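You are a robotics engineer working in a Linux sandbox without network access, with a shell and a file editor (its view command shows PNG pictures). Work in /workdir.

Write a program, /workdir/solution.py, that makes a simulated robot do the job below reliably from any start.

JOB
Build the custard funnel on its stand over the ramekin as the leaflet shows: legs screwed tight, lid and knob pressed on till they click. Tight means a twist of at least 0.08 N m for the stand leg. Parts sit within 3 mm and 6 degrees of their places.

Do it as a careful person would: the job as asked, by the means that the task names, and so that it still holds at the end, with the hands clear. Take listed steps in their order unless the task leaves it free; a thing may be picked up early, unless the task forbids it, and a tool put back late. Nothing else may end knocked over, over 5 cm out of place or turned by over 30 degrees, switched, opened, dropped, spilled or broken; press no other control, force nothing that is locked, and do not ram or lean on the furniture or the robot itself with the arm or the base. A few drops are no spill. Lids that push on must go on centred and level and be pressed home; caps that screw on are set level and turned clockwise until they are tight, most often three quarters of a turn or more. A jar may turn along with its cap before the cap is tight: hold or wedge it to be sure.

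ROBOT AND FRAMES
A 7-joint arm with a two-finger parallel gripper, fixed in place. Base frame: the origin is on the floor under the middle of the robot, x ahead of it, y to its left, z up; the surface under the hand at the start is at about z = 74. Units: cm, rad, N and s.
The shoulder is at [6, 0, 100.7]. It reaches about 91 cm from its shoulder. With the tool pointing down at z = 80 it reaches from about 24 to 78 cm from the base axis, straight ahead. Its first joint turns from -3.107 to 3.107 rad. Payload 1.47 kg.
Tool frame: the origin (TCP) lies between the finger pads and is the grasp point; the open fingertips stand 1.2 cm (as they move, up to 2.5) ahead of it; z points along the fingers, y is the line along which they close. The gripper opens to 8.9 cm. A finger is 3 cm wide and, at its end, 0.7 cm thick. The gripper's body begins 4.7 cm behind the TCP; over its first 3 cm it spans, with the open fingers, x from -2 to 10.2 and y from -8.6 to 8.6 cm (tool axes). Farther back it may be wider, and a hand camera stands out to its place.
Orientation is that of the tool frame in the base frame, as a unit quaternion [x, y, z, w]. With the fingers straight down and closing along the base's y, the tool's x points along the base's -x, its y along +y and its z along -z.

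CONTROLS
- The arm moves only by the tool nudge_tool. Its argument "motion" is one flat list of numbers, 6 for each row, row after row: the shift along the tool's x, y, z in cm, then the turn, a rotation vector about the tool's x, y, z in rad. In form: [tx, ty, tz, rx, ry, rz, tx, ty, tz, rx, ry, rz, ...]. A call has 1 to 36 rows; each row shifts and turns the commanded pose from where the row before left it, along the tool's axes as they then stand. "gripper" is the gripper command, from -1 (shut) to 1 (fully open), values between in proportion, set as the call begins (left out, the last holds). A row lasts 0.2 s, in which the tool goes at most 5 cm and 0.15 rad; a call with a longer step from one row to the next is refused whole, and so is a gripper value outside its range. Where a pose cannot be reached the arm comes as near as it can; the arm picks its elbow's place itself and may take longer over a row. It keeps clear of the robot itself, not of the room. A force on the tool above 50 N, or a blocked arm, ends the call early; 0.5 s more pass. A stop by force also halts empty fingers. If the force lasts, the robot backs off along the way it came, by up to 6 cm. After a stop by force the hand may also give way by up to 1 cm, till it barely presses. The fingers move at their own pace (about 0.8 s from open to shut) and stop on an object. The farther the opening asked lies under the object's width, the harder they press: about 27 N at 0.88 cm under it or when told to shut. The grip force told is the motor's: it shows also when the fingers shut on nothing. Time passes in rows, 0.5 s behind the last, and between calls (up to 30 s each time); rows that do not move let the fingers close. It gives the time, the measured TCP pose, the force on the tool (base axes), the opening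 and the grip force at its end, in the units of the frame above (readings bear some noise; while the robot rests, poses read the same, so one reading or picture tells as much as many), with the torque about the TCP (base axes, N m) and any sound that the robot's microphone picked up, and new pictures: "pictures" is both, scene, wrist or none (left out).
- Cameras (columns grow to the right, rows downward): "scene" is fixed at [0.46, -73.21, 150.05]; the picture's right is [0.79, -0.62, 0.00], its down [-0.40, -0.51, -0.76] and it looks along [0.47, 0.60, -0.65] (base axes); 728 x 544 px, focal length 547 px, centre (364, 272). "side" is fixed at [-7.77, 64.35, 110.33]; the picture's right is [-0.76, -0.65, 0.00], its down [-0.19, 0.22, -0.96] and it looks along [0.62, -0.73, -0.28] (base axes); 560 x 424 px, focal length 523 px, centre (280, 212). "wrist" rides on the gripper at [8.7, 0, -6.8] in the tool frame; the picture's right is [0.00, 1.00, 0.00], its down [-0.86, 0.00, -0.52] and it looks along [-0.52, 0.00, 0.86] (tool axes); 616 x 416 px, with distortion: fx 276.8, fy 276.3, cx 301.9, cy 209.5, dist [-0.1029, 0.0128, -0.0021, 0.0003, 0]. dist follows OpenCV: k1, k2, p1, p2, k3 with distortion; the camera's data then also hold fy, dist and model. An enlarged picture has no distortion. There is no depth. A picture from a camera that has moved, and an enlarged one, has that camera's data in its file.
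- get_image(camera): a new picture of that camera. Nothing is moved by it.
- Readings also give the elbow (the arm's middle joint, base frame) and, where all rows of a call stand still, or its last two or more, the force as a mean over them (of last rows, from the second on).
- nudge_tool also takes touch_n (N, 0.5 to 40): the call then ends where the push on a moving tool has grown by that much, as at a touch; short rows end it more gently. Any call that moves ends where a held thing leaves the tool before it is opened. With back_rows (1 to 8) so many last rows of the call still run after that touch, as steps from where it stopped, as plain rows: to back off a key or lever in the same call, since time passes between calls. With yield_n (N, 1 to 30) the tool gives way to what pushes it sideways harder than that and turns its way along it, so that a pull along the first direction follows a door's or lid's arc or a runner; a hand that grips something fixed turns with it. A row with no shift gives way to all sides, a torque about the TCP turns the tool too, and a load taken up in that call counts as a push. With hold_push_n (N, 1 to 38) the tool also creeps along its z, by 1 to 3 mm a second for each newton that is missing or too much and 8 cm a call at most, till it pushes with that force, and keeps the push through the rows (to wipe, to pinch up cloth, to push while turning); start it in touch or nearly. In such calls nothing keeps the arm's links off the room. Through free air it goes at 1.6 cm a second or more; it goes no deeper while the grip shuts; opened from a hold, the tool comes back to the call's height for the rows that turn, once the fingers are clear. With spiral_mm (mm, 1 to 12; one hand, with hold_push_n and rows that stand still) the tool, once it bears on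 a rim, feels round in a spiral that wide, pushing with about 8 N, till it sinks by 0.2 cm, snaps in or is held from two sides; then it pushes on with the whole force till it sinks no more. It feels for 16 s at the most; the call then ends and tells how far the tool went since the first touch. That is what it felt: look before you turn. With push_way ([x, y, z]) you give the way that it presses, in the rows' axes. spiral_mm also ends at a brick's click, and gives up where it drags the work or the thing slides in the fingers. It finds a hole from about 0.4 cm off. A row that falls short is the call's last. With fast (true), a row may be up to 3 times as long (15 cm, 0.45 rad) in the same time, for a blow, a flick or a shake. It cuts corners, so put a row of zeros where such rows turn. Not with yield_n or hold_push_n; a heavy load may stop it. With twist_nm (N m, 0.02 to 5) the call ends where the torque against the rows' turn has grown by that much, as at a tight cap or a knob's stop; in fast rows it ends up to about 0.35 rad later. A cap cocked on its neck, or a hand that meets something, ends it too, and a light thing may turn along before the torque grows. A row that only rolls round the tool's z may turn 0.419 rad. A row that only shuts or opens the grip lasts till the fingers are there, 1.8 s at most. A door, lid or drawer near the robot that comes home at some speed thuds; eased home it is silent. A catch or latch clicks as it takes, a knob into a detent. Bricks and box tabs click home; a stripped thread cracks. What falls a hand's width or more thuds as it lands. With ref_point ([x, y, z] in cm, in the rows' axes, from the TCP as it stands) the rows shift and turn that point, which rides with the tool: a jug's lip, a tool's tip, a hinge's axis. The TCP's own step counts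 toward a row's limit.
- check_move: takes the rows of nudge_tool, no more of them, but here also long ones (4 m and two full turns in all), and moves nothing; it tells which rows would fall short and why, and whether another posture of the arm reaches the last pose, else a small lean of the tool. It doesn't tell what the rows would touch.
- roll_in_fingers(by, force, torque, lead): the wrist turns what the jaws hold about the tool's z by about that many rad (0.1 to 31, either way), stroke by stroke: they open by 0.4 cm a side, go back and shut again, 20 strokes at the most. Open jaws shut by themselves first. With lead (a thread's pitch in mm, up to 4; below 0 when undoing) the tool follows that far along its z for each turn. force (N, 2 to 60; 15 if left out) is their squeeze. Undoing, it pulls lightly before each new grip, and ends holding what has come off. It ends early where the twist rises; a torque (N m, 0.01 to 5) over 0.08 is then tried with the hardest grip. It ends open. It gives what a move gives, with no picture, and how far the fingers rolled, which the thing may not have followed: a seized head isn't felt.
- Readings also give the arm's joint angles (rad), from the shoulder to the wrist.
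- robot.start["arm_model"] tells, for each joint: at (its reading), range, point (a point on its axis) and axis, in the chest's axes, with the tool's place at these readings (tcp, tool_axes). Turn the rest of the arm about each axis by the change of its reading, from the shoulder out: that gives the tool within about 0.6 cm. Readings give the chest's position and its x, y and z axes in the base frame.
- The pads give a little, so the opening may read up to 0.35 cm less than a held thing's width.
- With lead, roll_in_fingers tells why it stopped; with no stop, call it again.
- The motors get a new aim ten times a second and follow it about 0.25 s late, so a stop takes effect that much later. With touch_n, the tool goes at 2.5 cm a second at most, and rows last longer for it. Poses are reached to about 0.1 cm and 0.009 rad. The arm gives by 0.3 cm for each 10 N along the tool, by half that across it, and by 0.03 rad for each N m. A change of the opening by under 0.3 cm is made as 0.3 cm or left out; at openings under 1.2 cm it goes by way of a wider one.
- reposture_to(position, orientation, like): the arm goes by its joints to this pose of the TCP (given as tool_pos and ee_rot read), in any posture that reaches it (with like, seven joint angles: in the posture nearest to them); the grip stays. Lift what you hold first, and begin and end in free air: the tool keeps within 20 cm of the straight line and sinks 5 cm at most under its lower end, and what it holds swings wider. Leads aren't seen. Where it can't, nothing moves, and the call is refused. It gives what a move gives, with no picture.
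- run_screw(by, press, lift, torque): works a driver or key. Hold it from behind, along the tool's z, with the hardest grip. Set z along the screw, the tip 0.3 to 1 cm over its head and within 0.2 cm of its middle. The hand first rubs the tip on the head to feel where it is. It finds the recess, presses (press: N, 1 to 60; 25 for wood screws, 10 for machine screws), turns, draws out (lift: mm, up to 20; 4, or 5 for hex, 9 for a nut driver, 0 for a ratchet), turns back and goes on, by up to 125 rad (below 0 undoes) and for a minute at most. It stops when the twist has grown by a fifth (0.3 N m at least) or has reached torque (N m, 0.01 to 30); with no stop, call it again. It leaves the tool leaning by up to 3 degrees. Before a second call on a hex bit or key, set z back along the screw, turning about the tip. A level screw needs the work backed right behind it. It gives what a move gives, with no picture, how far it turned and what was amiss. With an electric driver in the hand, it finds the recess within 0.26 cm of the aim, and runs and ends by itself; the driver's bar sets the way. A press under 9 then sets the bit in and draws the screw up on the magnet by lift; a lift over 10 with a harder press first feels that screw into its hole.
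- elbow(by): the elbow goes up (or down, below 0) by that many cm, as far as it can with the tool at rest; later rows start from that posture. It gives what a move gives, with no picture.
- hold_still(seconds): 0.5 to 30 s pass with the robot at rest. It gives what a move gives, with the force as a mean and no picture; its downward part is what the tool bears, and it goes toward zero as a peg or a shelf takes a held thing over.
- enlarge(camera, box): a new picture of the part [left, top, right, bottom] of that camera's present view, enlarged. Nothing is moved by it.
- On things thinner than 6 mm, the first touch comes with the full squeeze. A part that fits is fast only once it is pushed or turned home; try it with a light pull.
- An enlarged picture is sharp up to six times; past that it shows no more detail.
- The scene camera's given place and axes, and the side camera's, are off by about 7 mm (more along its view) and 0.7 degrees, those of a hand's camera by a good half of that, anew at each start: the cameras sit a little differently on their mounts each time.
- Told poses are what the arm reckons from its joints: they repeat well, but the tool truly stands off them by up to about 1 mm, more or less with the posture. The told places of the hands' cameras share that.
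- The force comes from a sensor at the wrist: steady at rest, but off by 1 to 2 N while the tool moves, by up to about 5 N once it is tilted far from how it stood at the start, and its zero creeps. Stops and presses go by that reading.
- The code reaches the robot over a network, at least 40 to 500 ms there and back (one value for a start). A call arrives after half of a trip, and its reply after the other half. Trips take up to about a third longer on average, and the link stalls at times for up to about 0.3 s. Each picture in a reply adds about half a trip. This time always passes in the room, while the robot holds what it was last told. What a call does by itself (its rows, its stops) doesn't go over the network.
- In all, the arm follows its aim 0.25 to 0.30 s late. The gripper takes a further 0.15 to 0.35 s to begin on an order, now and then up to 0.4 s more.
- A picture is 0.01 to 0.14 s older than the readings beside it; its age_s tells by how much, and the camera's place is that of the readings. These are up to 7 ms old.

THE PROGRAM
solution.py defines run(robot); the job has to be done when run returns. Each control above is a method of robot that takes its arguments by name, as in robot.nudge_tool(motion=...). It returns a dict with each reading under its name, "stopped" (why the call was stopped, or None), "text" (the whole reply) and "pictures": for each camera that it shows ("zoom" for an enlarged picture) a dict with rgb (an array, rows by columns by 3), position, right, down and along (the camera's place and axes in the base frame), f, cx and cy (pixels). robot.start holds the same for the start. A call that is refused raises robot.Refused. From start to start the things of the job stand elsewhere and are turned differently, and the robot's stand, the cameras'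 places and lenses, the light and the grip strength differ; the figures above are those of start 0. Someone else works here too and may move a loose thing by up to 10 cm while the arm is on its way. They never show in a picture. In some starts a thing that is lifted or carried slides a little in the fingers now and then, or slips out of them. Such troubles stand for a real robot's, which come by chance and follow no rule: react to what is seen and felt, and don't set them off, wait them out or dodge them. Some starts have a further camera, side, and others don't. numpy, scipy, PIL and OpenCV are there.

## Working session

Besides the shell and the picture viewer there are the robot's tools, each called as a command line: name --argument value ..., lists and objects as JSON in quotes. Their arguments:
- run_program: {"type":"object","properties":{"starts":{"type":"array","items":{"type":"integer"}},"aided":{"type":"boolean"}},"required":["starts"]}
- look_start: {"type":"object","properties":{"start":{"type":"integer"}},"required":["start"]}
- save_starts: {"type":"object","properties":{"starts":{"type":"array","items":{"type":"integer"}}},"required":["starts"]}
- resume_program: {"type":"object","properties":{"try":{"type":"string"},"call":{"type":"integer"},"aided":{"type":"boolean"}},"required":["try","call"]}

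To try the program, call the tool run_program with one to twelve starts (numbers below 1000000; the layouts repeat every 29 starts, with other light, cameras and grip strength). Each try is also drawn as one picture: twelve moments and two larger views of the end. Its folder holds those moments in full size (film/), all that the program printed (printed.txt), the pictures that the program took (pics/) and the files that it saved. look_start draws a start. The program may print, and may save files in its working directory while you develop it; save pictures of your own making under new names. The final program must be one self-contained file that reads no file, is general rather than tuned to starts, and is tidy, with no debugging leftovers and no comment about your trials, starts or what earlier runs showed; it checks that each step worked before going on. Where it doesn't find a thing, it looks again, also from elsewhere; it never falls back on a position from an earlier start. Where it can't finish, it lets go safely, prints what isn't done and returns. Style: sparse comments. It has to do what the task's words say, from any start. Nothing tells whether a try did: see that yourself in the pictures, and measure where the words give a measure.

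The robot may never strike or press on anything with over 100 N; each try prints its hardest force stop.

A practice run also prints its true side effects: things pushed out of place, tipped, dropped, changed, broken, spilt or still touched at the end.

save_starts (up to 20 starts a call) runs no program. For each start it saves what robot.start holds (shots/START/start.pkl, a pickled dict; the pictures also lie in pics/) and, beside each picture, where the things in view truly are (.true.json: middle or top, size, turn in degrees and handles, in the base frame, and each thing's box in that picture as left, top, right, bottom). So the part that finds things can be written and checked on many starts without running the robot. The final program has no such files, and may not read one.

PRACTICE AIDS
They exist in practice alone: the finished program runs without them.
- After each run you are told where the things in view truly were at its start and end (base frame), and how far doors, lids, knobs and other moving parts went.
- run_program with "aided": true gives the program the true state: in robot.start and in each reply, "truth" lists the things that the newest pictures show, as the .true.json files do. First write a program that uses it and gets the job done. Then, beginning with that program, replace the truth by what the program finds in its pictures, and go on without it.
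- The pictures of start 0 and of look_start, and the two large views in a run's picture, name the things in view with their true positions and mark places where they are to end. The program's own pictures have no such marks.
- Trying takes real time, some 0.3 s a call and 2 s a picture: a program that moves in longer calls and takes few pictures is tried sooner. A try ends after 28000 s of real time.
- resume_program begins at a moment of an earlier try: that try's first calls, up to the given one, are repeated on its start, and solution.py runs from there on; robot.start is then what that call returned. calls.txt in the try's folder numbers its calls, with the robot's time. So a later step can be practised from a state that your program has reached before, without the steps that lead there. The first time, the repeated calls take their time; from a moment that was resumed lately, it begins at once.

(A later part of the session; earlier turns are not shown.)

```bash
cd /workdir && sed -n 520,1080p solution.py
```

```text
                cv2.polylines(cv2.fillConvexPoly(free, hull, 0), [hull], True, 0, 3)
        return cv2.rectangle(free, (0, 0), tuple(int(v) - 1 for v in self.size), 0, 3)

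    @cached_property
    def edges(self):
        """Thin edges as vectors of length 0 to 1 at twice the angle of their normal."""
        image = cv2.GaussianBlur(np.log(self.rgb + np.float32(15)), (0, 0), 1.0)
        grey = image.mean(2, keepdims=True)
        image = grey + 1.5 * (image - grey)
        gx, gy = (cv2.Sobel(image, -1, dx, 1 - dx, scale=1 / 8) for dx in (1, 0))
        double = np.dstack([(gx * gx - gy * gy).sum(2), 2 * (gx * gy).sum(2)])
        power, angle = norm(double), np.arctan2(double[..., 1], double[..., 0]) / 2
        uv, n = np.dstack(np.indices(power.shape)[::-1]), np.dstack([np.cos(angle), np.sin(angle)])
        crest = (power >= sample(power, uv + n)) & (power >= sample(power, uv - n))
        faint = max(4e-4, 12 * np.quantile(power, 0.3)) + 0.1 * cv2.dilate(power, np.ones((7, 7)))
        return double * (crest * power / (power ** 2 + faint ** 2))[..., None]

    @cached_property
    def colours(self):
        r, g, b = np.moveaxis(cv2.GaussianBlur(self.rgb + np.float32(4), (0, 0), 0.7), -1, 0)
        total = r + g + b

        def over(x, level, width):
            return np.clip((x - level) / width + 0.5, 0, 1)

        warm, yellow, cool = np.log(r / g), np.log(g / b), np.log(b / r)
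        around = cv2.medianBlur(np.uint8(np.clip(100 * cool + 128, 0, 255)), min(int(self.f[0] / 10), 254) | 1)
        maps = dict(steel=np.zeros_like(r),
                    speck=over(cool - (around - 128.) / 100, 0.2, 0.3) * over(-cool, -0.3, 0.2),
                    blue=over(cool, 0.3, 0.3),
                    orange=over(warm, 0.62, 0.2) * over(yellow, 0.35, 0.2),
                    red=over(warm, 0.72, 0.2) * over(-yellow, -0.3, 0.2),
                    brass=over(yellow, 0.62, 0.2) * over(-warm, -0.55, 0.2),
                    white=over(-np.abs(cool - 0.05), -0.3, 0.15) * over(total / np.median(total), 0.7, 0.3),
                    black=over(-total / np.median(total), -0.45, 0.3))
        return np.array([maps[c] for c in COLOURS], np.float32)

    def edge_along(self, uv, n, offsets):
        """How strong an edge with normal n lies at these offsets across each point."""
        e = sample(self.edges, uv[:, None] + offsets[:, None] * n[:, None])
        aligned = e[..., 0] * (n[:, :1] ** 2 - n[:, 1:] ** 2) + e[..., 1] * 2 * n[:, :1] * n[:, 1:]
        return np.maximum(0, 4 * aligned - 3 * norm(e))

    def edges_near(self, radius):
        """For each of eight directions, how much more of an edge lies within that radius than for the others."""
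        if radius not in self.widened:
            a = np.arange(8) * PI / 4
            maps = np.maximum(0, 3 * self.edges @ np.array([np.cos(a), np.sin(a)], np.float32)
                              - 2 * norm(self.edges)[..., None])
            disc = cv2.getStructuringElement(cv2.MORPH_ELLIPSE, (2 * radius + 1,) * 2)
            maps = np.array([cv2.blur(cv2.dilate(m, disc), (radius | 1,) * 2) for m in np.moveaxis(maps, -1, 0).copy()])
            self.widened[radius] = (maps - 0.7 * maps.mean(0)).astype(np.float16)
        return self.widened[radius]

    def pixels(self, P):
        return np.moveaxis(np.clip(self.project(P) + 0.5, 0, self.size - 1).astype(int), -1, 0)[::-1]


def rate(things, shots, covers=()):
    """Which share of the visible outline lies on edges, in the worst of the shots."""
    shares = []
    for shot in shots:
        P, T, _ = shot.outline(things, covers)
        if len(P) >= 15:
            width = max(1.5, 0.05 * shot.scale(P.mean(0)))
            found = shot.edge_along(shot.project(P), shot.across(P, T), np.linspace(-width, width, 9)).max(1)
            shares.append(found.sum() / (len(P) + 10))
    return min(shares, default=0)


def fit(things, shots, spread, reach, frame=None, covers=(), mount=None):
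    """The motion that draws the things' outline onto the edges of the shots.

    spread: how far they may be off, as shifts and turns in `frame` (else about the first one's middle).
    reach: how far off the edges may lie at first. mount: the like of spread for the camera's own place."""
    frame = frame or Pose(things[0].middle)
    spread = np.r_[spread, mount or []]
    x, free = np.zeros(len(spread)), np.flatnonzero(spread)

    def state(x):
        return frame @ Pose(x[:3], rot(x[3:6])) @ frame.inv, Pose(x[6:9], rot(x[9:])) if mount else Pose()

    for k, sigma in enumerate(np.geomspace(reach, min(reach, 0.03), 12)):
        motion, fix = state(x)
        if k % 4 == 0:
            outlines = [shot.outline([t.moved(motion) for t in things], covers) for shot in shots]
            outlines = [(motion.inv(P), T @ motion.R, share) for P, T, share in outlines]
        nudged = [state(x + 1e-4 * np.eye(len(x))[i]) for i in free]
        H, g = np.diag(spread[free] ** -2.), -x[free] / spread[free] ** 2
        for shot, (P, T, share) in zip(shots, outlines):
            if len(P) < 8:
                continue
            scale = shot.scale(P.mean(0))
            width = max(1.0, sigma * scale)
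            uv, n = shot.project(motion(P), shot.camera @ fix), shot.across(motion(P), T @ motion.R.T)
            offsets = 0.7 * np.arange(-int(4 * width), int(4 * width) + 1)
            w = shot.edge_along(uv, n, offsets) * np.exp(-0.5 * (offsets / width) ** 2)
            miss = w @ offsets / (w.sum(1) + 1e-6)
            trust = w.sum(1) / (w.sum(1) + 0.5) * 30 * share ** 0.5 / len(P) / ((0.02 * scale) ** 2 + (0.4 * width) ** 2)
            J = np.array([((shot.project(m(P), shot.camera @ f) - uv) * n).sum(1) / 1e-4 for m, f in nudged])
            H, g = H + J * trust @ J.T, g + J * trust @ miss
        x[free] += np.linalg.solve(H, g)
    return state(x) if mount else state(x)[0]


def settle(thing, shots, spread, reach, covers=(), frame=None):
    """The thing fitted to the shots, as (rating, thing)."""
    thing = thing.moved(fit([thing], shots, spread, reach, frame, covers))
    return rate([thing], shots, covers), thing


def best_of(found):
    return max(found, key=lambda f: f[0], default=(0, None))


def best_slide(thing, shots, covers):
    """A lying rod where its ends agree best with the shots, either way round."""
    slid = [Thing(thing.shape, thing.pose @ Pose(d * UP, R)) for R, start in ((np.eye(3), 0), (FLIP, thing.shape.size))
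            for d in start + np.arange(-8, 8, 0.15)]
    in_view = [np.mean([shot.shows(shot.project(t.cloud)) for shot in shots]) for t in slid]
    return best_of((rate([t], shots, covers) * share ** 0.5, t) for t, share in zip(slid, in_view))[1]


def tint(thing, shots, covers):
    """Which share of the thing's faces shows their colour, in the best of the shots."""
    shares = []
    for shot in shots:
        P, colour = thing.skin(shot.camera.p, 0.3)
        seen = shot.clear(P, covers)
        shares.append(shot.colours[(colour[seen], *shot.pixels(P[seen]))].sum() / (seen.sum() + 1))
    return max(shares)


def best_turn(thing, shots):
    """The foot or the ring fitted to the shots, whichever way its sockets point."""
    thing = settle(thing, shots, PLANAR, 0.7)[1]
    sockets = Shape(*thing.shape.solids[1:])
    turned = (Thing(sockets, thing.pose @ Pose(R=rz(a))) for a in np.arange(-PI / 3, PI / 3, 0.11))
    pose = best_of(settle(t, shots, [0.03, 0.03, 0, 0, 0, 0.1], 0.4) for t in turned)[1].pose
    return settle(Thing(thing.shape, pose), shots, PLANAR, 0.2)[1]


def thinned(count, *arrays):
    pick = np.linspace(0, len(arrays[0]) - 1, min(count, len(arrays[0]))).astype(int)
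    return [a[pick] for a in arrays]


def grid(radius, step):
    line = step * np.arange(-int(radius / step), int(radius / step) + 1)
    return np.array([(x, y, 0) for x in line for y in line])


def match(thing, views, shifts, step):
    """How well the thing agrees with the views at each of these shifts, to within about a step."""
    total, weight = 0, 0.4
    for shot, free in views:
        gap = thing.shape.size / 12
        P, T = thinned(70, *thing.outline(shot.camera.p, gap / 2.5))
        n = shot.across(P, T)
        layer = np.round(np.arctan2(n[:, 1], n[:, 0]) / PI * 8).astype(int) % 8
        radius = int(np.clip(0.6 * step * shot.scale(thing.middle) + 0.5, 1, 25))
        v, u = shot.pixels(P + shifts[:, None])
        total = total + (shot.edges_near(radius)[layer, v, u] * free[v, u]).mean(1, dtype=float)
        weight = weight + free[v, u].mean(1)
        P, colour = thing.skin(shot.camera.p, gap)
        if colour.any():
            P, colour = thinned(30, P[colour > 0], colour[colour > 0])
            v, u = shot.pixels(P + shifts[:, None])
            total = total + 0.5 * (shot.colours[colour, v, u] * free[v, u]).mean(1)
    return total / weight


def has_colour(thing, views, radius):
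    colour = COLOURS.index(thing.shape.solids[0].colour)
    P = thing.pose.p + grid(radius, 0.5) + min(thing.shape.middle[2], 3) * UP
    found = [(shot.colours[colour] * free)[tuple(shot.pixels(P))] for shot, free in views]
    return not colour or np.sort(np.sum(found, 0))[-3] > 0.3 * min(2, len(views))


def scan(shape, poses, shots, centre, radius, step, known=(), allowed=None):
    """Likely places of the shape round a centre, as (score, thing), the best first."""
    half, apart = min(radius, max(4, 4 * step)), np.clip(shape.size / 3, 1.5, 3)
    shifts, found = grid(half + step / 2, step), []
    views = [(shot, shot.free_of(known)) for shot in shots]
    for tile in at_height(centre, 0) + grid(radius + 0.99 * half, 2 * half):
        near = shifts if allowed is None else shifts[allowed(tile + shifts)]
        things = [Thing(shape, pose.shifted(tile)) for pose in poses]
        facing = [v for v in views if v[0].shows(v[0].project(things[0].middle), -half * v[0].scale(things[0].middle))]
        if norm((tile - centre)[:2]) > radius + half / 2 or not len(near) or not facing:
            continue
        if radius <= half or has_colour(things[0], facing, half):
            scores = np.array([match(thing, facing, near, step) for thing in things])
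            for _ in range(3):
                i, j = np.unravel_index(scores.argmax(), scores.shape)
                found.append((scores[i, j], things[i].moved(Pose(near[j]))))
                scores[:, norm(near - near[j]) < apart] = -1
    best = []
    for score, thing in sorted(found, key=lambda f: -f[0]):
        if score > 0 and all(norm(thing.middle - t.middle) > apart for _, t in best):
            best.append((score, thing))
    return best


# ---------------------------------------------------------------- the arm

class Trouble(Exception):
    """A step went otherwise than planned."""


def polar(pose):
    """A tool pose as radius, azimuth, height, heading from the azimuth, and swing off the vertical."""
    tip = swing(-UP, pose.axis)
    a, heading = azimuth(pose.p), bearing((tip.T @ pose.R)[:, 0])
    return np.r_[norm((pose.p - SHOULDER)[:2]), a, pose.p[2], wrap(heading - a), rotvec(tip) @ rz(a)]


def from_polar(q):
    return Pose(at_height(SHOULDER + q[0] * radial(q[1]), q[2]), rz(q[1]) @ rot(q[4:]) @ attitude(q[3]))


def lean_of(pose):
    return PI - pose.tilt


def wrist_of(pose):
    flange = pose.p - 24.7 * pose.axis
    inward = SHOULDER + 15 * UP - flange
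    return flange + 7.6 * unit(inward - inward @ pose.axis * pose.axis) - SHOULDER


def strain(pose, margin=0.):
    """1 if the pose lies too far from the robot, -1 if too near, else 0."""
    wrist = wrist_of(pose)
    if norm(wrist) > 63.5 - margin:
        return 1
    return -1 if wrist @ radial(azimuth(pose.p)) < 12 + margin + 8 * norm(pose.axis[:2]) else 0


def reachable(pose):
    return not strain(pose, 0.2) and abs(polar(pose)[3]) < 2.5


def within_reach(pose):
    side = strain(pose)
    while side and strain(pose) == side:
        pose = pose.shifted(-0.3 * side * radial(azimuth(pose.p)))
    return pose


def steps_along(curve, stride=4.0):
    """Poses along curve(0..1) that lie at most a row apart, with a soft start and end."""
    poses = [curve(s) for s in np.linspace(0, 1, 17)]
    rows = max(max(norm(b.p - a.p) / stride, norm(rotvec(a.R.T @ b.R)) / 0.13) for a, b in zip(poses, poses[1:]))
    n = int(16 * rows) + 1
    marks = np.arange(1, n + 1) if n < 3 else np.r_[0.4, np.arange(1, n), n - 0.4, n]
    return [curve(s) for s in marks / n]


def straight(a, b, stride=4.0):
    w = rotvec(a.R.T @ b.R)
    return steps_along(lambda s: Pose(a.p + s * (b.p - a.p), a.R @ rot(s * w)), stride)


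def gap_to(boxes, tool, cloud):
    """The least distance between the boxes of the hand and these points."""
    q = tool.inv(cloud[norm(cloud - tool.p) < 30])[:, None]
    return np.maximum(boxes[:, 0::2] - q, q - boxes[:, 1::2]).max(2).min(initial=9)


class Arm:
    def __init__(self, robot):
        self.robot, self.fix, self.clicks = robot, Pose(), 0
        self.read(robot.start)
        self.lens = Shot(robot.get_image(camera='wrist')['pictures']['wrist'])
        self.mount = self.tool.inv @ self.lens.told

    def read(self, reply):
        self.tool = Pose(reply['tool_pos'], Rotation.from_quat(reply['ee_rot']).as_matrix())
        self.width, self.joints, self.elbow = reply['width'], reply['joint angles'], np.array(reply['elbow'])
        self.torque, lines = np.array(reply['ft_torque']), reply.get('text', '').splitlines()
        self.stopped = reply.get('stopped') or next((line for line in lines if line.startswith('out of reach')), None)
        self.clicks += any(line.startswith('heard') and ('snap' in line or 'click' in line) for line in lines)

    def rows(self, rows, **options):
        """True if nothing stopped them."""
        self.read(self.robot.nudge_tool(motion=np.ravel(rows).astype(float).tolist(), **options))
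        return not self.stopped

    def follow(self, poses, width=None, **options):
        if width is not None:
            options['gripper'] = float(np.clip(width / 4.45 - 1, -1, 1))
        while poses:
            path = [self.tool]
            while poses and len(path) <= 36:
                a, b = path[-1], poses[0]
                if norm(b.p - a.p) > 4.9 or norm(rotvec(a.R.T @ b.R)) > 0.148:
                    poses = straight(a, b) + poses[1:]
                path, poses = path + poses[:1], poses[1:]
            if not self.rows([np.r_[a.inv(b.p), rotvec(a.R.T @ b.R)] for a, b in zip(path, path[1:])], **options):
                return False
        return True

    def line(self, pose, stride=4.0, **options):
        return self.follow(straight(self.tool, pose, stride), **options)

    def rise(self, by, **options):
        return self.line(within_reach(self.tool.shifted(by * UP)), **options)

    def grip(self, width):
        self.follow([self.tool], width)

    def spin(self, by):
        n = int(abs(by) / 0.4) + 1
        return self.rows([[0, 0, 0, 0, 0, by / n]] * n)

    def swing_between(self, start, goal):
        """The way round the shoulder, which keeps the wrist off its stops."""
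        a, b = polar(start), polar(goal)
        a[3] = wrap(a[3] + self.joints[6]) - self.joints[6]
        return steps_along(lambda s: from_polar(a + s * (b - a)))

    def lift_elbow(self):
        if abs(np.cross(unit(at_height(wrist_of(self.tool), 0)), self.elbow - SHOULDER)[2]) > 9:
            self.read(self.robot.elbow(by=25))

    def unwind(self, height):
        """Takes up the plain posture, high over the table, if the upper arm is twisted."""
        self.lift_elbow()
        if abs(self.joints[2]) > 0.9 and self.rise(max(0, height - self.tool.p[2])):
            a = azimuth(self.tool.p)
            with suppress(self.robot.Refused):
                self.read(self.robot.reposture_to(position=at_height(SHOULDER + 42 * radial(a), height).tolist(),
                                                  orientation=Rotation.from_matrix(attitude(a)).as_quat().tolist(),
                                                  like=[float(a), -0.1, 0, 1.8, 0, 1.4, 0]))

    def fingers(self):
        boxes = hand_boxes(self.width)[:9] + 0.05 * np.array([-1, 1] * 3)
        return Thing(Shape(*[box(*b) for b in boxes], gap=0.8), self.tool)

    def shoot(self, things=(), margin=0.5):
        """A picture of the hand camera, enlarged on these things if there are any."""
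        size, frame = self.lens.size, None
        if things:
            P = np.concatenate([t.cloud + d for t in things for d in margin * np.r_[np.eye(3), -np.eye(3)]])
            uv = np.clip(self.lens.project(P, self.tool @ self.mount @ self.fix), 0, size)
            half = size * np.clip((np.ptp(uv, axis=0) / size).max() / 2, 1 / 12, 0.5)
            centre = np.clip((uv.min(0) + uv.max(0)) / 2, half, size - half)
            frame = np.r_[centre - half, centre + half].round().astype(int).tolist()
        if frame and frame[2] - frame[0] < 0.85 * size[0]:
            picture = self.robot.enlarge(camera='wrist', box=frame)['pictures']['zoom']
        else:
            picture = self.robot.get_image(camera='wrist')['pictures']['wrist']
        return Shot(picture, self.fix, [self.fingers()])


# ---------------------------------------------------------------- what is where, and the ways between

class Bench:
    def __init__(self, robot):
        self.robot, self.arm = robot, Arm(robot)
        self.leaflet, self.trays, self.holders = None, [], {}
        self.loose, self.stand, self.vain = {}, {}, []
        self.held = None

    @property
    def foot(self):
        return self.stand['foot']

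    def parts(self, but=None):
        return [t for name, t in {**self.loose, **self.stand}.items() if name != but]

    def obstacles(self, but=None):
        return [t for t in (*self.parts(but), *self.holders.values(), *self.trays, self.leaflet) if t]

    def covers(self, thing):
        """What may hide this thing."""
        return [t for t in (*self.parts(), *self.holders.values())
                if t is not thing and norm((t.middle - thing.middle)[:2]) < 14]

    def shoot(self, things=(), margin=0.5):
        shot = self.arm.shoot(things, margin)
        if self.held:
            shot.covers.append(self.held.moved(self.arm.tool))
        return shot

    def boxes(self, width=None):
        boxes = hand_boxes(self.arm.width if width is None else width)
        if self.held:
            boxes = np.r_[boxes, [np.c_[self.held.cloud.min(0), self.held.cloud.max(0)].ravel()]]
        return boxes

    def hang(self, tool):
        """How far the hand and what it holds reach below the TCP."""
        boxes = self.boxes()
        corners = np.minimum(boxes[:, 0::2] * tool.R[2], boxes[:, 1::2] * tool.R[2])
        return -corners.sum(1).min()

    def is_clear(self, poses, margin, things=None):
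        cloud = np.concatenate([np.zeros((0, 3))] + [t.cloud for t in (self.obstacles() if things is None else things)])
        boxes = self.boxes()
        return all(gap_to(boxes, pose, cloud) > margin for pose in poses)

    def travel(self, goal, width=None):
        """Goes to a pose: straight if that is near and free, else over everything."""
        arm, here = self.arm, self.arm.tool
        path = straight(here, goal)
        near = norm((goal.p - here.p)[:2]) < 20 and abs(polar(goal)[3] - polar(here)[3]) < 1.2
        if not (near and self.is_clear(path[:-1], 1.2)):
            top = max([t.cloud[:, 2].max() for t in self.parts()] + [90.5 if len(self.stand) < 7 else 0])
            for extra in np.arange(4 if self.held else 2, 17, 4):
                a, b = (Pose(at_height(q.p, max(q.p[2], top + extra + self.hang(q))), q.R) for q in (here, goal))
                over = [within_reach(q) for q in arm.swing_between(a, b)]
                if self.is_clear(over, 1.8):
                    break
            path = (straight(here, a) if a.p[2] > here.p[2] else []) + over + (straight(b, goal) if b.p[2] > goal.p[2] else [])
        if not arm.follow([within_reach(q) for q in path], width):
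            raise Trouble(f'the way was cut short: {arm.stopped}')
        arm.lift_elbow()

    def viewpoints(self, thing, R, margin=2., slant=0.38):
        """Poses with these tool axes that show a thing from the left and from the right."""
        for side in sorted((-slant, slant), key=lambda s: s * R[:, 1] @ (self.arm.tool.p - thing.middle)):
            for distance in np.arange(max(15, 1.1 * thing.shape.size + 2.5 * margin + 5), 60, 1.5):
                pose = within_reach(Pose(thing.middle - R @ (self.arm.mount.p + distance * unit(
                    np.array([-0.3, side, 1]))), R))
                if pose.p[2] - self.hang(pose) > 80.5 and self.is_clear([pose], 2.5):
                    break
            yield pose

    def look_at(self, things, R, margin=2., slant=0.38):
        shots = []
        for pose in self.viewpoints(things[0], R, margin, slant):
            self.travel(pose, 8.9)
            shots.append(self.shoot(things, margin))
        return shots

    def sweep(self, middle, offsets=(-0.62, -0.2, 0.2, 0.62), radius=47):
        """Wide pictures from high over the table."""
        shots = []
        for a in sorted(middle + np.array(offsets), reverse=bool(azimuth(self.arm.tool.p) > middle)):
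            self.travel(Pose(at_height(SHOULDER + radius * radial(a), 109), attitude(a, 0.45)))
            shots.append(self.shoot())
        return shots

    def on_table(self, P):
        distance = norm((P - SHOULDER)[:, :2])
        if self.leaflet is None:
            return distance > 22
        q = self.leaflet.pose.inv(P + TABLE * UP)
        return (distance > 19) & (distance < 90) & ((q[:, 0] < 0) | (abs(q[:, 1]) > 21))

    def levels(self, name):
        spot = {**STAND_TRAY, **VALVE_TRAY}.get(name)
        return [TABLE] if name == 'foot' else [BOARD, TABLE] + ([TABLE + spot[2]] if spot else [])

    def candidates(self, name, shots, centre, radius, fallen=False):
        """Rough places of a part in wide pictures."""
        kind = kind_of(name)
        shape = SPECK if kind == 'spring' else SHAPES[kind]
        step = 0.45 if kind in RODS else np.clip(shape.size / 16, 0.3, 1)
        poses = stances(kind, self.levels(name), 1.5 * step, fallen)
        found = scan(shape, poses, shots, centre, radius, step, self.parts(name), self.on_table)
        return [(score, Thing(SHAPES[kind], thing.pose)) for score, thing in found]

    # ---- the first look round

    def spot_foot(self):
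        arm = self.arm
        arm.rise(max(0, 109 - arm.tool.p[2]))
        arm.unwind(111)
        for look in (lambda: [Shot(self.robot.get_image(camera='scene')['pictures']['scene'])],
                     lambda: self.sweep(azimuth(arm.tool.p), (-0.3, 0.3)),
                     lambda: self.sweep(azimuth(arm.tool.p) / 2, (-0.5, 0, 0.5), 42)):
            for score, foot in self.candidates('foot', look(), SHOULDER, 70)[:1]:
                if score > 0.48:
                    return foot
        raise Trouble('the foot is not to be seen')

    def calibrate(self):
        """Finds how the hand camera truly sits, from views all round the foot."""
        arm, shots = self.arm, []
        for heading, z, x, y in ((0, 102, -4, 9), (0, 94, 0, -8), (2.1, 94, -5, 0), (2.1, 102, 3, -9),
                                 (-2.1, 102, -5, -6), (-2.1, 94, 2, 7)):
            R = attitude(azimuth(self.foot.middle) + heading)
            pose = within_reach(Pose(at_height(self.foot.middle, z) + R @ [x, y, 0], R))
            while not self.is_clear([pose], 2.5):
                pose = within_reach(pose.shifted(2 * UP))
            self.travel(pose)
            shots.append(arm.shoot([self.foot], 1.2))
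        for reach in (0.9, 0.3, 0.15):
            motion, fix = fit([self.foot], shots, 2 * PLANAR, reach, mount=[0.5] * 3 + [0.01] * 3)
            self.stand['foot'], arm.fix = self.foot.moved(motion), arm.fix @ fix
            for shot in shots:
                shot.camera = shot.told @ arm.fix
            if reach > 0.5:
                self.stand['foot'] = best_turn(self.foot, shots[::2])
        if rate([self.foot], shots) < 0.35:
            raise Trouble('the hand camera could not be set by the foot')

    def find_leaflet(self, shots):
        a = azimuth(self.foot.middle)
        poses = [Pose(TABLE * UP, rz(a + d) @ rot([0, 0.533, 0])) for d in np.arange(-0.9, 0.91, 0.1)]
        for score, leaflet in scan(LEAFLET, poses, shots, self.foot.middle + 20 * radial(a), 20, 1.5)[:1]:
            if score > 0.5:
                self.leaflet = leaflet.moved(fit([leaflet], shots, 2 * PLANAR, 1.5))

    def find_trays(self, shots):
        """The two boards, and from them the parts that stand in holders."""
        ahead = self.leaflet.pose.yaw if self.leaflet else azimuth(self.foot.middle)
        poses = [Pose(TABLE * UP, rz(ahead + d)) for d in np.arange(-0.42, 0.43, 0.07)]
        for side in (-1, 1):
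            centre = self.foot.middle + 28 * side * radial(ahead + PI / 2)
            for score, tray in scan(TRAY, poses, shots, centre, 14, 1.0, [self.foot])[:1]:
                if score > 0.2:
                    self.trays.append(tray.moved(fit([tray], shots, PLANAR, 0.8)))
        for score, ring in self.candidates('ring', shots, self.foot.middle, 42)[:1]:
            for tray in self.trays:
                spots = STAND_TRAY if norm(tray.middle - ring.middle) < 22 else VALVE_TRAY
                for name, spot in spots.items():
                    kind = kind_of(name)
                    pose = tray.pose @ Pose(spot, rz(0 if kind in ('ring', 'bar') else PI / 2))
                    self.loose[name] = Thing(SHAPES[kind], pose)
                    if kind in HOLDERS:
                        self.holders[name] = Thing(HOLDERS[kind], pose)

    def survey(self):
        for _ in range(4):
            try:
                self.stand['foot'], self.arm.fix = self.spot_foot(), Pose()
                shots = self.sweep(azimuth(self.foot.middle))
                for score, foot in self.candidates('foot', shots, self.foot.middle, 12)[:1]:
                    self.stand['foot'] = foot.moved(fit([foot], shots, PLANAR, 0.7))
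                self.find_leaflet(shots)
                self.calibrate()
                break
            except Trouble as trouble:
                print(f'first look: {trouble}')
        else:
            raise Trouble('the bench could not be made out')
        for shot in shots:
            shot.camera = shot.told @ self.arm.fix
        self.find_trays(shots)
        for name in ('lid', 'ramekin', 'strainer', 'knob', 'spring'):
            centre, radius = (self.loose['bar'], 26) if name == 'spring' and 'bar' in self.loose else (self.foot, 55)
            for score, thing in self.candidates(name, shots, centre.middle, radius, fallen=True)[:1]:
                self.loose[name] = thing


# ---------------------------------------------------------------- finding things exactly

class Finder(Bench):
    def facing(self, thing, turn=0.):
        a = azimuth(thing.middle)
        for lean in (0, -0.15, -0.3, *np.arange(0.15, 0.95, 0.15)):
            R = rz(a) @ rot([0, -lean, 0]) @ attitude(turn)
            if reachable(Pose(thing.middle + R @ [-4, 0, -8 - 0.7 * thing.shape.size], R)):
                break
        return R

    def look_around(self, p):
        """Two wide pictures of the place."""
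```

```bash
cd /workdir && sed -n 1080,1400p solution.py
```

```text
        """Two wide pictures of the place."""
        region = Thing(Shape(box(-9, 9, -9, 9, 0, 4)), Pose(p))
        shots = []
        for pose in self.viewpoints(region, self.facing(region)):
            self.travel(pose)
            shots.append(self.shoot())
        return shots

    def examine(self, name, guess, turn=0.):
        """The part as a close look shows it near the guess, or None."""
        kind = kind_of(name)
        self.loose[name] = guess
        if is_fallen_rod(kind, guess.pose):
            turn = wrap(bearing(guess.pose.axis) - azimuth(guess.middle), PI)
        shots, covers = self.look_at([guess], self.facing(guess, turn)), self.covers(guess)
        step = 0.12 if kind == 'spring' else np.clip(guess.shape.size / 30, 0.15, 0.25)
        poses = stances(kind, self.levels(name), 2 * step, fallen=True)
        found = scan(guess.shape, poses, shots, guess.middle, 2.2, step, covers)
        rating, thing = best_of(settle(t, shots, LOOSELY, reach, covers)
                                for t, reach in [(guess, 0.5)] + [(t, 0.25) for _, t in found[:2]])
        if rating < SURE and guess.shape.radius > 4:
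            askew = (Thing(t.shape, t.pose.turned(rot(0.3 * radial(a)), t.middle)) for t in (guess, thing) for a in ROUND[::2])
            rating, thing = best_of(settle(t, shots, 3 * LOOSELY, 1.0, covers) for t in askew)
        if is_fallen_rod(kind, thing.pose):
            thing = best_slide(settle(thing, shots, LOOSELY, 0.3, covers)[1], shots, covers)
            if tint(thing, shots, covers) < 0.12:
                return None
        rating, thing = settle(thing, shots, LOOSELY, 0.15, covers)
        if kind == 'spring' and thing.pose.axis @ (UP - 0.5 * radial(azimuth(thing.middle))) < 0:
            thing = Thing(thing.shape, thing.pose.turned(rot(PI * thing.pose.R[:, 0]), thing.middle))
        if thing.pose.tilt < 0.045:
            thing = Thing(thing.shape, thing.pose.turned(swing(thing.pose.axis, UP), thing.middle))
        return thing if rating > SURE else None

    def likeliest(self, count, name, shots, centre, radius):
        """The best candidates, with the places that were looked at in vain set back."""
        found = [(score * 0.6 ** sum(norm(thing.middle - p) < 2.5 for p in self.vain), thing)
                 for score, thing in self.candidates(name, shots, centre, radius, fallen=True)]
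        return [thing for _, thing in sorted(found, key=lambda f: -f[0])[:count]]

    def guesses(self, name):
        """Where a part may be: where it was, near there, anywhere."""
        last = self.loose.get(name)
        if last:
            yield last, 0
            self.loose.pop(name)
            shots = self.look_around(at_height(last.middle, BOARD))
            for thing in self.likeliest(2, name, shots, last.middle, 14):
                yield thing, 0.9
        for radius, turn in ((47, -0.9), (36, 0)):
            self.loose.pop(name, None)
            shots = self.sweep(azimuth(self.foot.middle), radius=radius)
            if not self.track_stand(shots):
                self.find_stand(shots)
            for thing in self.likeliest(4, name, shots, self.foot.middle, 55):
                yield thing, turn

    def locate(self, name):
        for guess, turn in self.guesses(name):
            for _ in range(4):
                thing = self.examine(name, guess, turn)
                if not thing:
                    self.vain.append(guess.middle)
                    break
                if norm(thing.middle - guess.middle) < 1.2:
                    self.loose[name], self.vain = thing, []
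                    return thing
                guess = thing
        self.loose.pop(name, None)
        raise Trouble('it is not to be seen')

    # ---- the stand

    @property
    def anchor(self):
        """The part of the stand that is best seen from above."""
        return 'ring' if 'ring' in self.stand else 'foot'

    def shift_stand(self, motion):
        self.stand = {name: thing.moved(motion) for name, thing in self.stand.items()}

    def track_stand(self, shots, reach=0.3):
        """Follows a small shift of the stand; False if it is not there."""
        anchor = self.stand[self.anchor]
        covers = self.covers(anchor)
        motion = fit([anchor], shots, reach * PLANAR, reach, covers=covers)
        covers = [t.moved(motion) if t in self.stand.values() else t for t in covers]
        if rate([anchor.moved(motion)], shots, covers) < SURE:
            return False
        self.shift_stand(motion)
        return True

    def find_stand(self, shots):
        """Finds the stand anew in wide pictures."""
        anchor, before = self.stand[self.anchor], self.stand
        poses = stances(self.anchor, [anchor.pose.p[2]], 1.0)
        for _, thing in scan(anchor.shape, poses, shots, anchor.middle, 16, 0.7)[:2] + [(0, anchor)]:
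            thing = best_turn(thing, shots)
            motions = [thing.pose @ Pose(R=rz(a)) @ anchor.pose.inv for a in THIRDS]
            self.shift_stand(max(motions, key=lambda m: rate([t.moved(m) for t in before.values()], shots)
                                 - 0.01 * abs(m.yaw)))
            if self.track_stand(shots):
                return True
            self.stand = before
        return False

    def search_stand(self):
        anchor = self.stand[self.anchor]
        if not (self.find_stand(self.look_around(anchor.middle)) or self.find_stand(self.sweep(azimuth(anchor.middle)))):
            raise Trouble('the stand is not to be seen')


# ---------------------------------------------------------------- choosing grips

Hold = namedtuple('Hold', 'cost grip tool opening contact')
Placing = namedtuple('Placing', 'cost spin lift stroke')
REGRIP = 7.0


def corners_of(boxes):
    return np.array([(b[i], b[j], b[k]) for b in boxes for i in (0, 1) for j in (2, 3) for k in (4, 5)])


def tidy(kind, pose):
    """The pose of a round part, spun so that its y axis is level; of a lying leg, as the jaws will roll it."""
    if kind == 'bar' or KINDS[kind].period and pose.tilt < 0.5:
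        return pose
    return Pose(pose.p, rz(bearing(pose.axis)) @ rot([0, pose.tilt, 0]) @ rz(KINDS[kind].period / 2))


def grip_frames(kind, pose):
    """Where the pads may meet a part, as (cost, grip, a frame whose y is the line along which they close)."""
    grip = GRIPS[kind]
    ways = {'leg': np.arange(6) * PI / 3, 'ring': THIRDS, 'bar': (0, PI)}.get(kind, ROUND)
    for way, side, down in product(ways, (1, -1) if grip.radius else (1,), (0, 2, 4.5) if is_fallen_rod(kind, pose) else (0,)):
        yield 0.1 * down, grip, Pose(grip.radius * radial(way) + (grip.height - down) * UP, rz(way + side * PI / 2))
    if kind in END_GRIPS:
        grip, endwise = END_GRIPS[kind], np.eye(3) if kind == 'bar' else rot([0, -PI / 2, 0]) @ rz(PI / 2)
        for way, skew in product((0, PI), (0,) if kind == 'bar' else (-0.8, -0.4, 0, 0.4, 0.8)):
            yield 2 + 3 * abs(skew), grip, Pose(grip.height * UP, endwise @ rz(way + skew))


def slant_cost(lean):
    return 2 * lean ** 2 + 0.7 * abs(lean)


class Planner(Finder):
    def over_ground(self, P):
        on_tray = np.zeros(len(P), bool)
        for tray in self.trays:
            on_tray |= (abs(tray.pose.inv(P)[:, :2]) < [16.1, 15.1]).all(1)
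        return (P[:, 2] - np.where(on_tray, BOARD, TABLE)).min()

    def stand_cloud(self):
        return np.concatenate([t.cloud for t in self.stand.values()])

    def seat(self, name, spin=0.):
        """Where the part belongs."""
        kind, foot = kind_of(name), self.foot.pose
        if kind == 'leg':
            p = foot(LEG_SPOTS[int(name[-1]) - 1])
        else:
            p = self.stand.get('funnel', self.stand[self.anchor]).middle
        return Pose(at_height(p, TABLE + KINDS[kind].seat), rz(foot.yaw + spin))

    def spins(self, kind):
        if kind == 'bar':
            ahead = (self.leaflet.pose.yaw if self.leaflet else azimuth(self.foot.middle)) - self.foot.pose.yaw
            return min(THIRDS, key=lambda a: abs(wrap(a - ahead, PI))) + np.array([0, PI])
        return THIRDS if kind == 'ring' else ROUND

    def placings(self, name, grip, held):
        """The ways to bring a part that is held so to its seat, the best first."""
        kind = kind_of(name)
        if grip is not GRIPS[kind] and kind != 'bar':
            return []
        spec, found = KINDS[kind], []
        stand = self.stand_cloud()
        others = np.concatenate([t.cloud for t in self.obstacles(name) if t not in self.stand.values()] or [stand[:0]])
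        boxes = np.r_[hand_boxes(grip.width)[:8], hand_boxes(grip.opening)]
        for spin in self.spins(kind):
            tool = self.seat(name, spin) @ held.inv
            if lean_of(tool) < 1.3 and reachable(tool) and reachable(tool.shifted((spec.entry - spec.seat + 2) * UP)):
                for lift in np.arange(0, spec.drop + 0.01, 0.2):
                    gap = gap_to(boxes, tool.shifted(lift * UP), stand)
                    if gap > 0.04:
                        room = gap_to(boxes, tool.shifted(lift * UP), others)
                        cost = 0.1 * abs(polar(tool)[3]) + 0.3 * lift + max(0, 1 - gap) + max(0, 2.5 - room)
                        if room > 0.6:
                            found.append((Placing(cost, spin, lift, 0), polar(tool)[3]))
                        break
        if kind == 'leg':
            headings = np.array([h for _, h in found])
            for i, (placing, heading) in enumerate(found):
                stroke = 0
                while (abs(headings - (heading - stroke - PI / 8)) < 0.15).any():
                    stroke += PI / 8
                found[i] = placing._replace(cost=1.5 - 0.3 * stroke, stroke=stroke), heading
        return sorted(placing for placing, _ in found if kind != 'leg' or placing.stroke > 0.7)

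    def approaches(self, kind, pose):
        """Ways to take a part, as (cost, grip, lean, the spot on it with the tool's axes)."""
        for (cost, grip, frame), lean in product(grip_frames(kind, pose), np.arange(-2.6, 2.65, 0.1)):
            spot = pose @ frame @ Pose(R=attitude(0, lean))
            if abs(spot.R[2, 1]) < 0.33 and lean_of(spot) < 1.05:
                cost += 2 * lean_of(spot) ** 2 + 0.1 * abs(polar(spot)[3]) + 0.2 * (spot.R[2, 0] < -0.15)
                yield cost + min(slant_cost(lean), REGRIP), grip, lean, spot

    def reach_for(self, pose, grip, lean, spot):
        """The deepest such grip that keeps the fingertips off the ground, the stand and the part's own ledges."""
        R = spot.R
        low = np.clip(-2.5 * lean, -1, 1) if pose.tilt < 0.5 else np.clip(-2.5 * R[2, 0], -1.2, 1.2)
        pads, stand = np.r_[hand_boxes(grip.width)[[0, 4]], hand_boxes(grip.width + 1.2)[[0, 4]]], self.stand_cloud()
        tips, stand = corners_of(pads), stand[norm(stand - spot.p) < 5]
        for depth in np.arange(grip.depth, 0.12, -0.05):
            contact = np.array([low, 0, fingertip(grip.width) - depth])
            tool = Pose(spot(-contact), R)
            if (self.over_ground(tool(tips)) > 0.12 and pose.inv(tool(tips))[:, 2].min() > grip.floor - 0.01
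                    and gap_to(pads, tool, stand) > 0.05):
                return depth / grip.depth, tool, contact
        return 0, tool, contact

    def choose_hold(self, name, thing):
        kind = kind_of(name)
        pose = tidy(kind, thing.pose)
        near = [t.cloud for t in self.obstacles(name) if t not in self.trays and t is not self.holders.get(name)]
        best, placed, least = None, {}, 0
        for cost, grip, lean, spot in sorted(self.approaches(kind, pose), key=lambda a: a[0]):
            if best and cost + least - 0.2 > best.cost:
                break
            share, tool, contact = self.reach_for(pose, grip, lean, spot)
            body = hand_boxes(grip.opening)[[2, 3, 6, 7, 8, 9, 10, 11]]
            if not (share and reachable(tool) and reachable(tool.shifted(5 * UP))
                    and self.over_ground(tool(corners_of(body))) > 0.6 and gap_to(body, tool, thing.cloud) > 0.2):
                continue
            for opening in (grip.opening, grip.width + 1.0):
                boxes = hand_boxes(opening)
                gaps = np.array([min(gap_to(boxes, tool.shifted(h * UP), P) for h in (0, 4)) for P in near])
                total = cost + 1.2 * (1 - share) + 0.3 * (opening < grip.opening) + (np.maximum(0, 1 - gaps) ** 2).sum()
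                if gaps.min() < -0.15 or best and total > best.cost:
                    continue
                held = tool.inv @ pose
                key = (grip, round(lean, 1), round(held.p[1]), round(norm(held.p)), round(share, 1))
                if key not in placed:
                    placed[key] = min([p.cost for p in self.placings(name, grip, held)],
                                      default=max(0, REGRIP - slant_cost(lean)))
                if not best or total + placed[key] < best.cost:
                    best = Hold(total + placed[key], grip, tool, opening, contact)
                    least = min(placed[key], 0.8)
        if not best:
            raise Trouble('there is no way to take it')
        return best

    def parking(self, name, rest):
        """A roomy place on a board for the held part, resting as it did, but with its top toward the robot."""
        shape, found = self.held.shape, []
        cloud = np.concatenate([t.cloud for t in self.obstacles(name) if t not in self.trays])
        spots = [tray.pose([x, y, 0]) for tray in self.trays for x in (-11, -8, -5) for y in np.arange(-10, 11, 2.5)]
        for spot in spots:
            for turn in (0, -0.6, 0.6, -1.2, 1.2):
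                R = rz(azimuth(spot) + PI + turn - bearing(rest.axis) if rest.tilt > 0.5 else turn) @ rest.R
                pose = Pose(at_height(spot - R @ shape.middle, BOARD - (shape.cloud @ R[2]).min()), R)
                tool = pose @ self.held.pose.inv
                room = norm((cloud - spot)[:, :2]).min() - shape.size / 2
                if reachable(tool) and room > 1.5 and gap_to(self.boxes(), tool, cloud) > 1:
                    found.append((min(room, 9) - 3 * abs(turn) - 0.2 * abs(polar(tool)[0] - 48), pose))
        return best_of(found)[1] or rest


# ---------------------------------------------------------------- the job

PRESSED = ('lid', 'knob')
TIGHT = 0.15


class Builder(Planner):
    def __init__(self, robot):
        super().__init__(robot)
        self.grip = self.contact = self.rest = self.taken = None
        self.fast = set()

    @property
    def left(self):
        return [name for name in STEPS if name not in self.stand]

    def holds(self):
        return 0.6 * self.grip.width < self.arm.width < self.grip.width + 0.45

    def fetch(self, name):
        arm, thing = self.arm, self.locate(name)
        hold = self.choose_hold(name, thing)
        self.grip = hold.grip
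        over = thing.cloud[:, 2].max() + 1.5 - hold.tool(corners_of(hand_boxes(hold.opening)))[:, 2].min()
        mouth = thing.pose.axis if hold.grip.radius else UP
        way_in = [at_height(min(h / max(mouth[2], 0.3), 2.5) * mouth, h) for h in np.linspace(over, 0, int(over / 0.3) + 2)]
        self.travel(hold.tool.shifted(way_in[0]), hold.opening)
        rating, seen = settle(thing, [self.shoot([thing], 0.8)], [0.1, 0.1, 0.01, 0, 0, 0], 0.2, self.covers(thing))
        if rating < SURE:
            raise Trouble('it is no longer where it was')
        tool = hold.tool.shifted(seen.middle - thing.middle)
        if not arm.follow([tool.shifted(d) for d in way_in], touch_n=4):
            raise Trouble('the fingers met something')
        arm.grip(0)
        if not self.holds():
            raise Trouble('the fingers missed it')
        slip = (arm.tool.inv @ tool)(hold.contact) - hold.contact
        self.rest, self.contact = tidy('leg', seen.pose) if kind_of(name) == 'leg' else seen.pose, hold.contact
        self.held = self.taken = Thing(seen.shape, (arm.tool.inv @ self.rest).shifted(-slip * EY))
        del self.loose[name]
        arm.rise(0.3)
        if not (arm.follow([tool.shifted(h * UP) for h in np.r_[0.5:1.5:0.15, 1.7:5.3:0.5]], touch_n=6) and self.holds()):
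            self.let_go(name)
            raise Trouble('it did not come up')

    def check_grip(self):
        """Measures how the part sits in the fingers by now."""
        arm = self.arm
        if not self.holds():
            raise Trouble('it slipped out of the fingers')
        taken, last = self.taken.moved(arm.tool), self.held.moved(arm.tool)
        downs = [-UP] + ([-taken.pose.R @ self.rest.R[2]] if self.rest.tilt > 0.5 else [])
```

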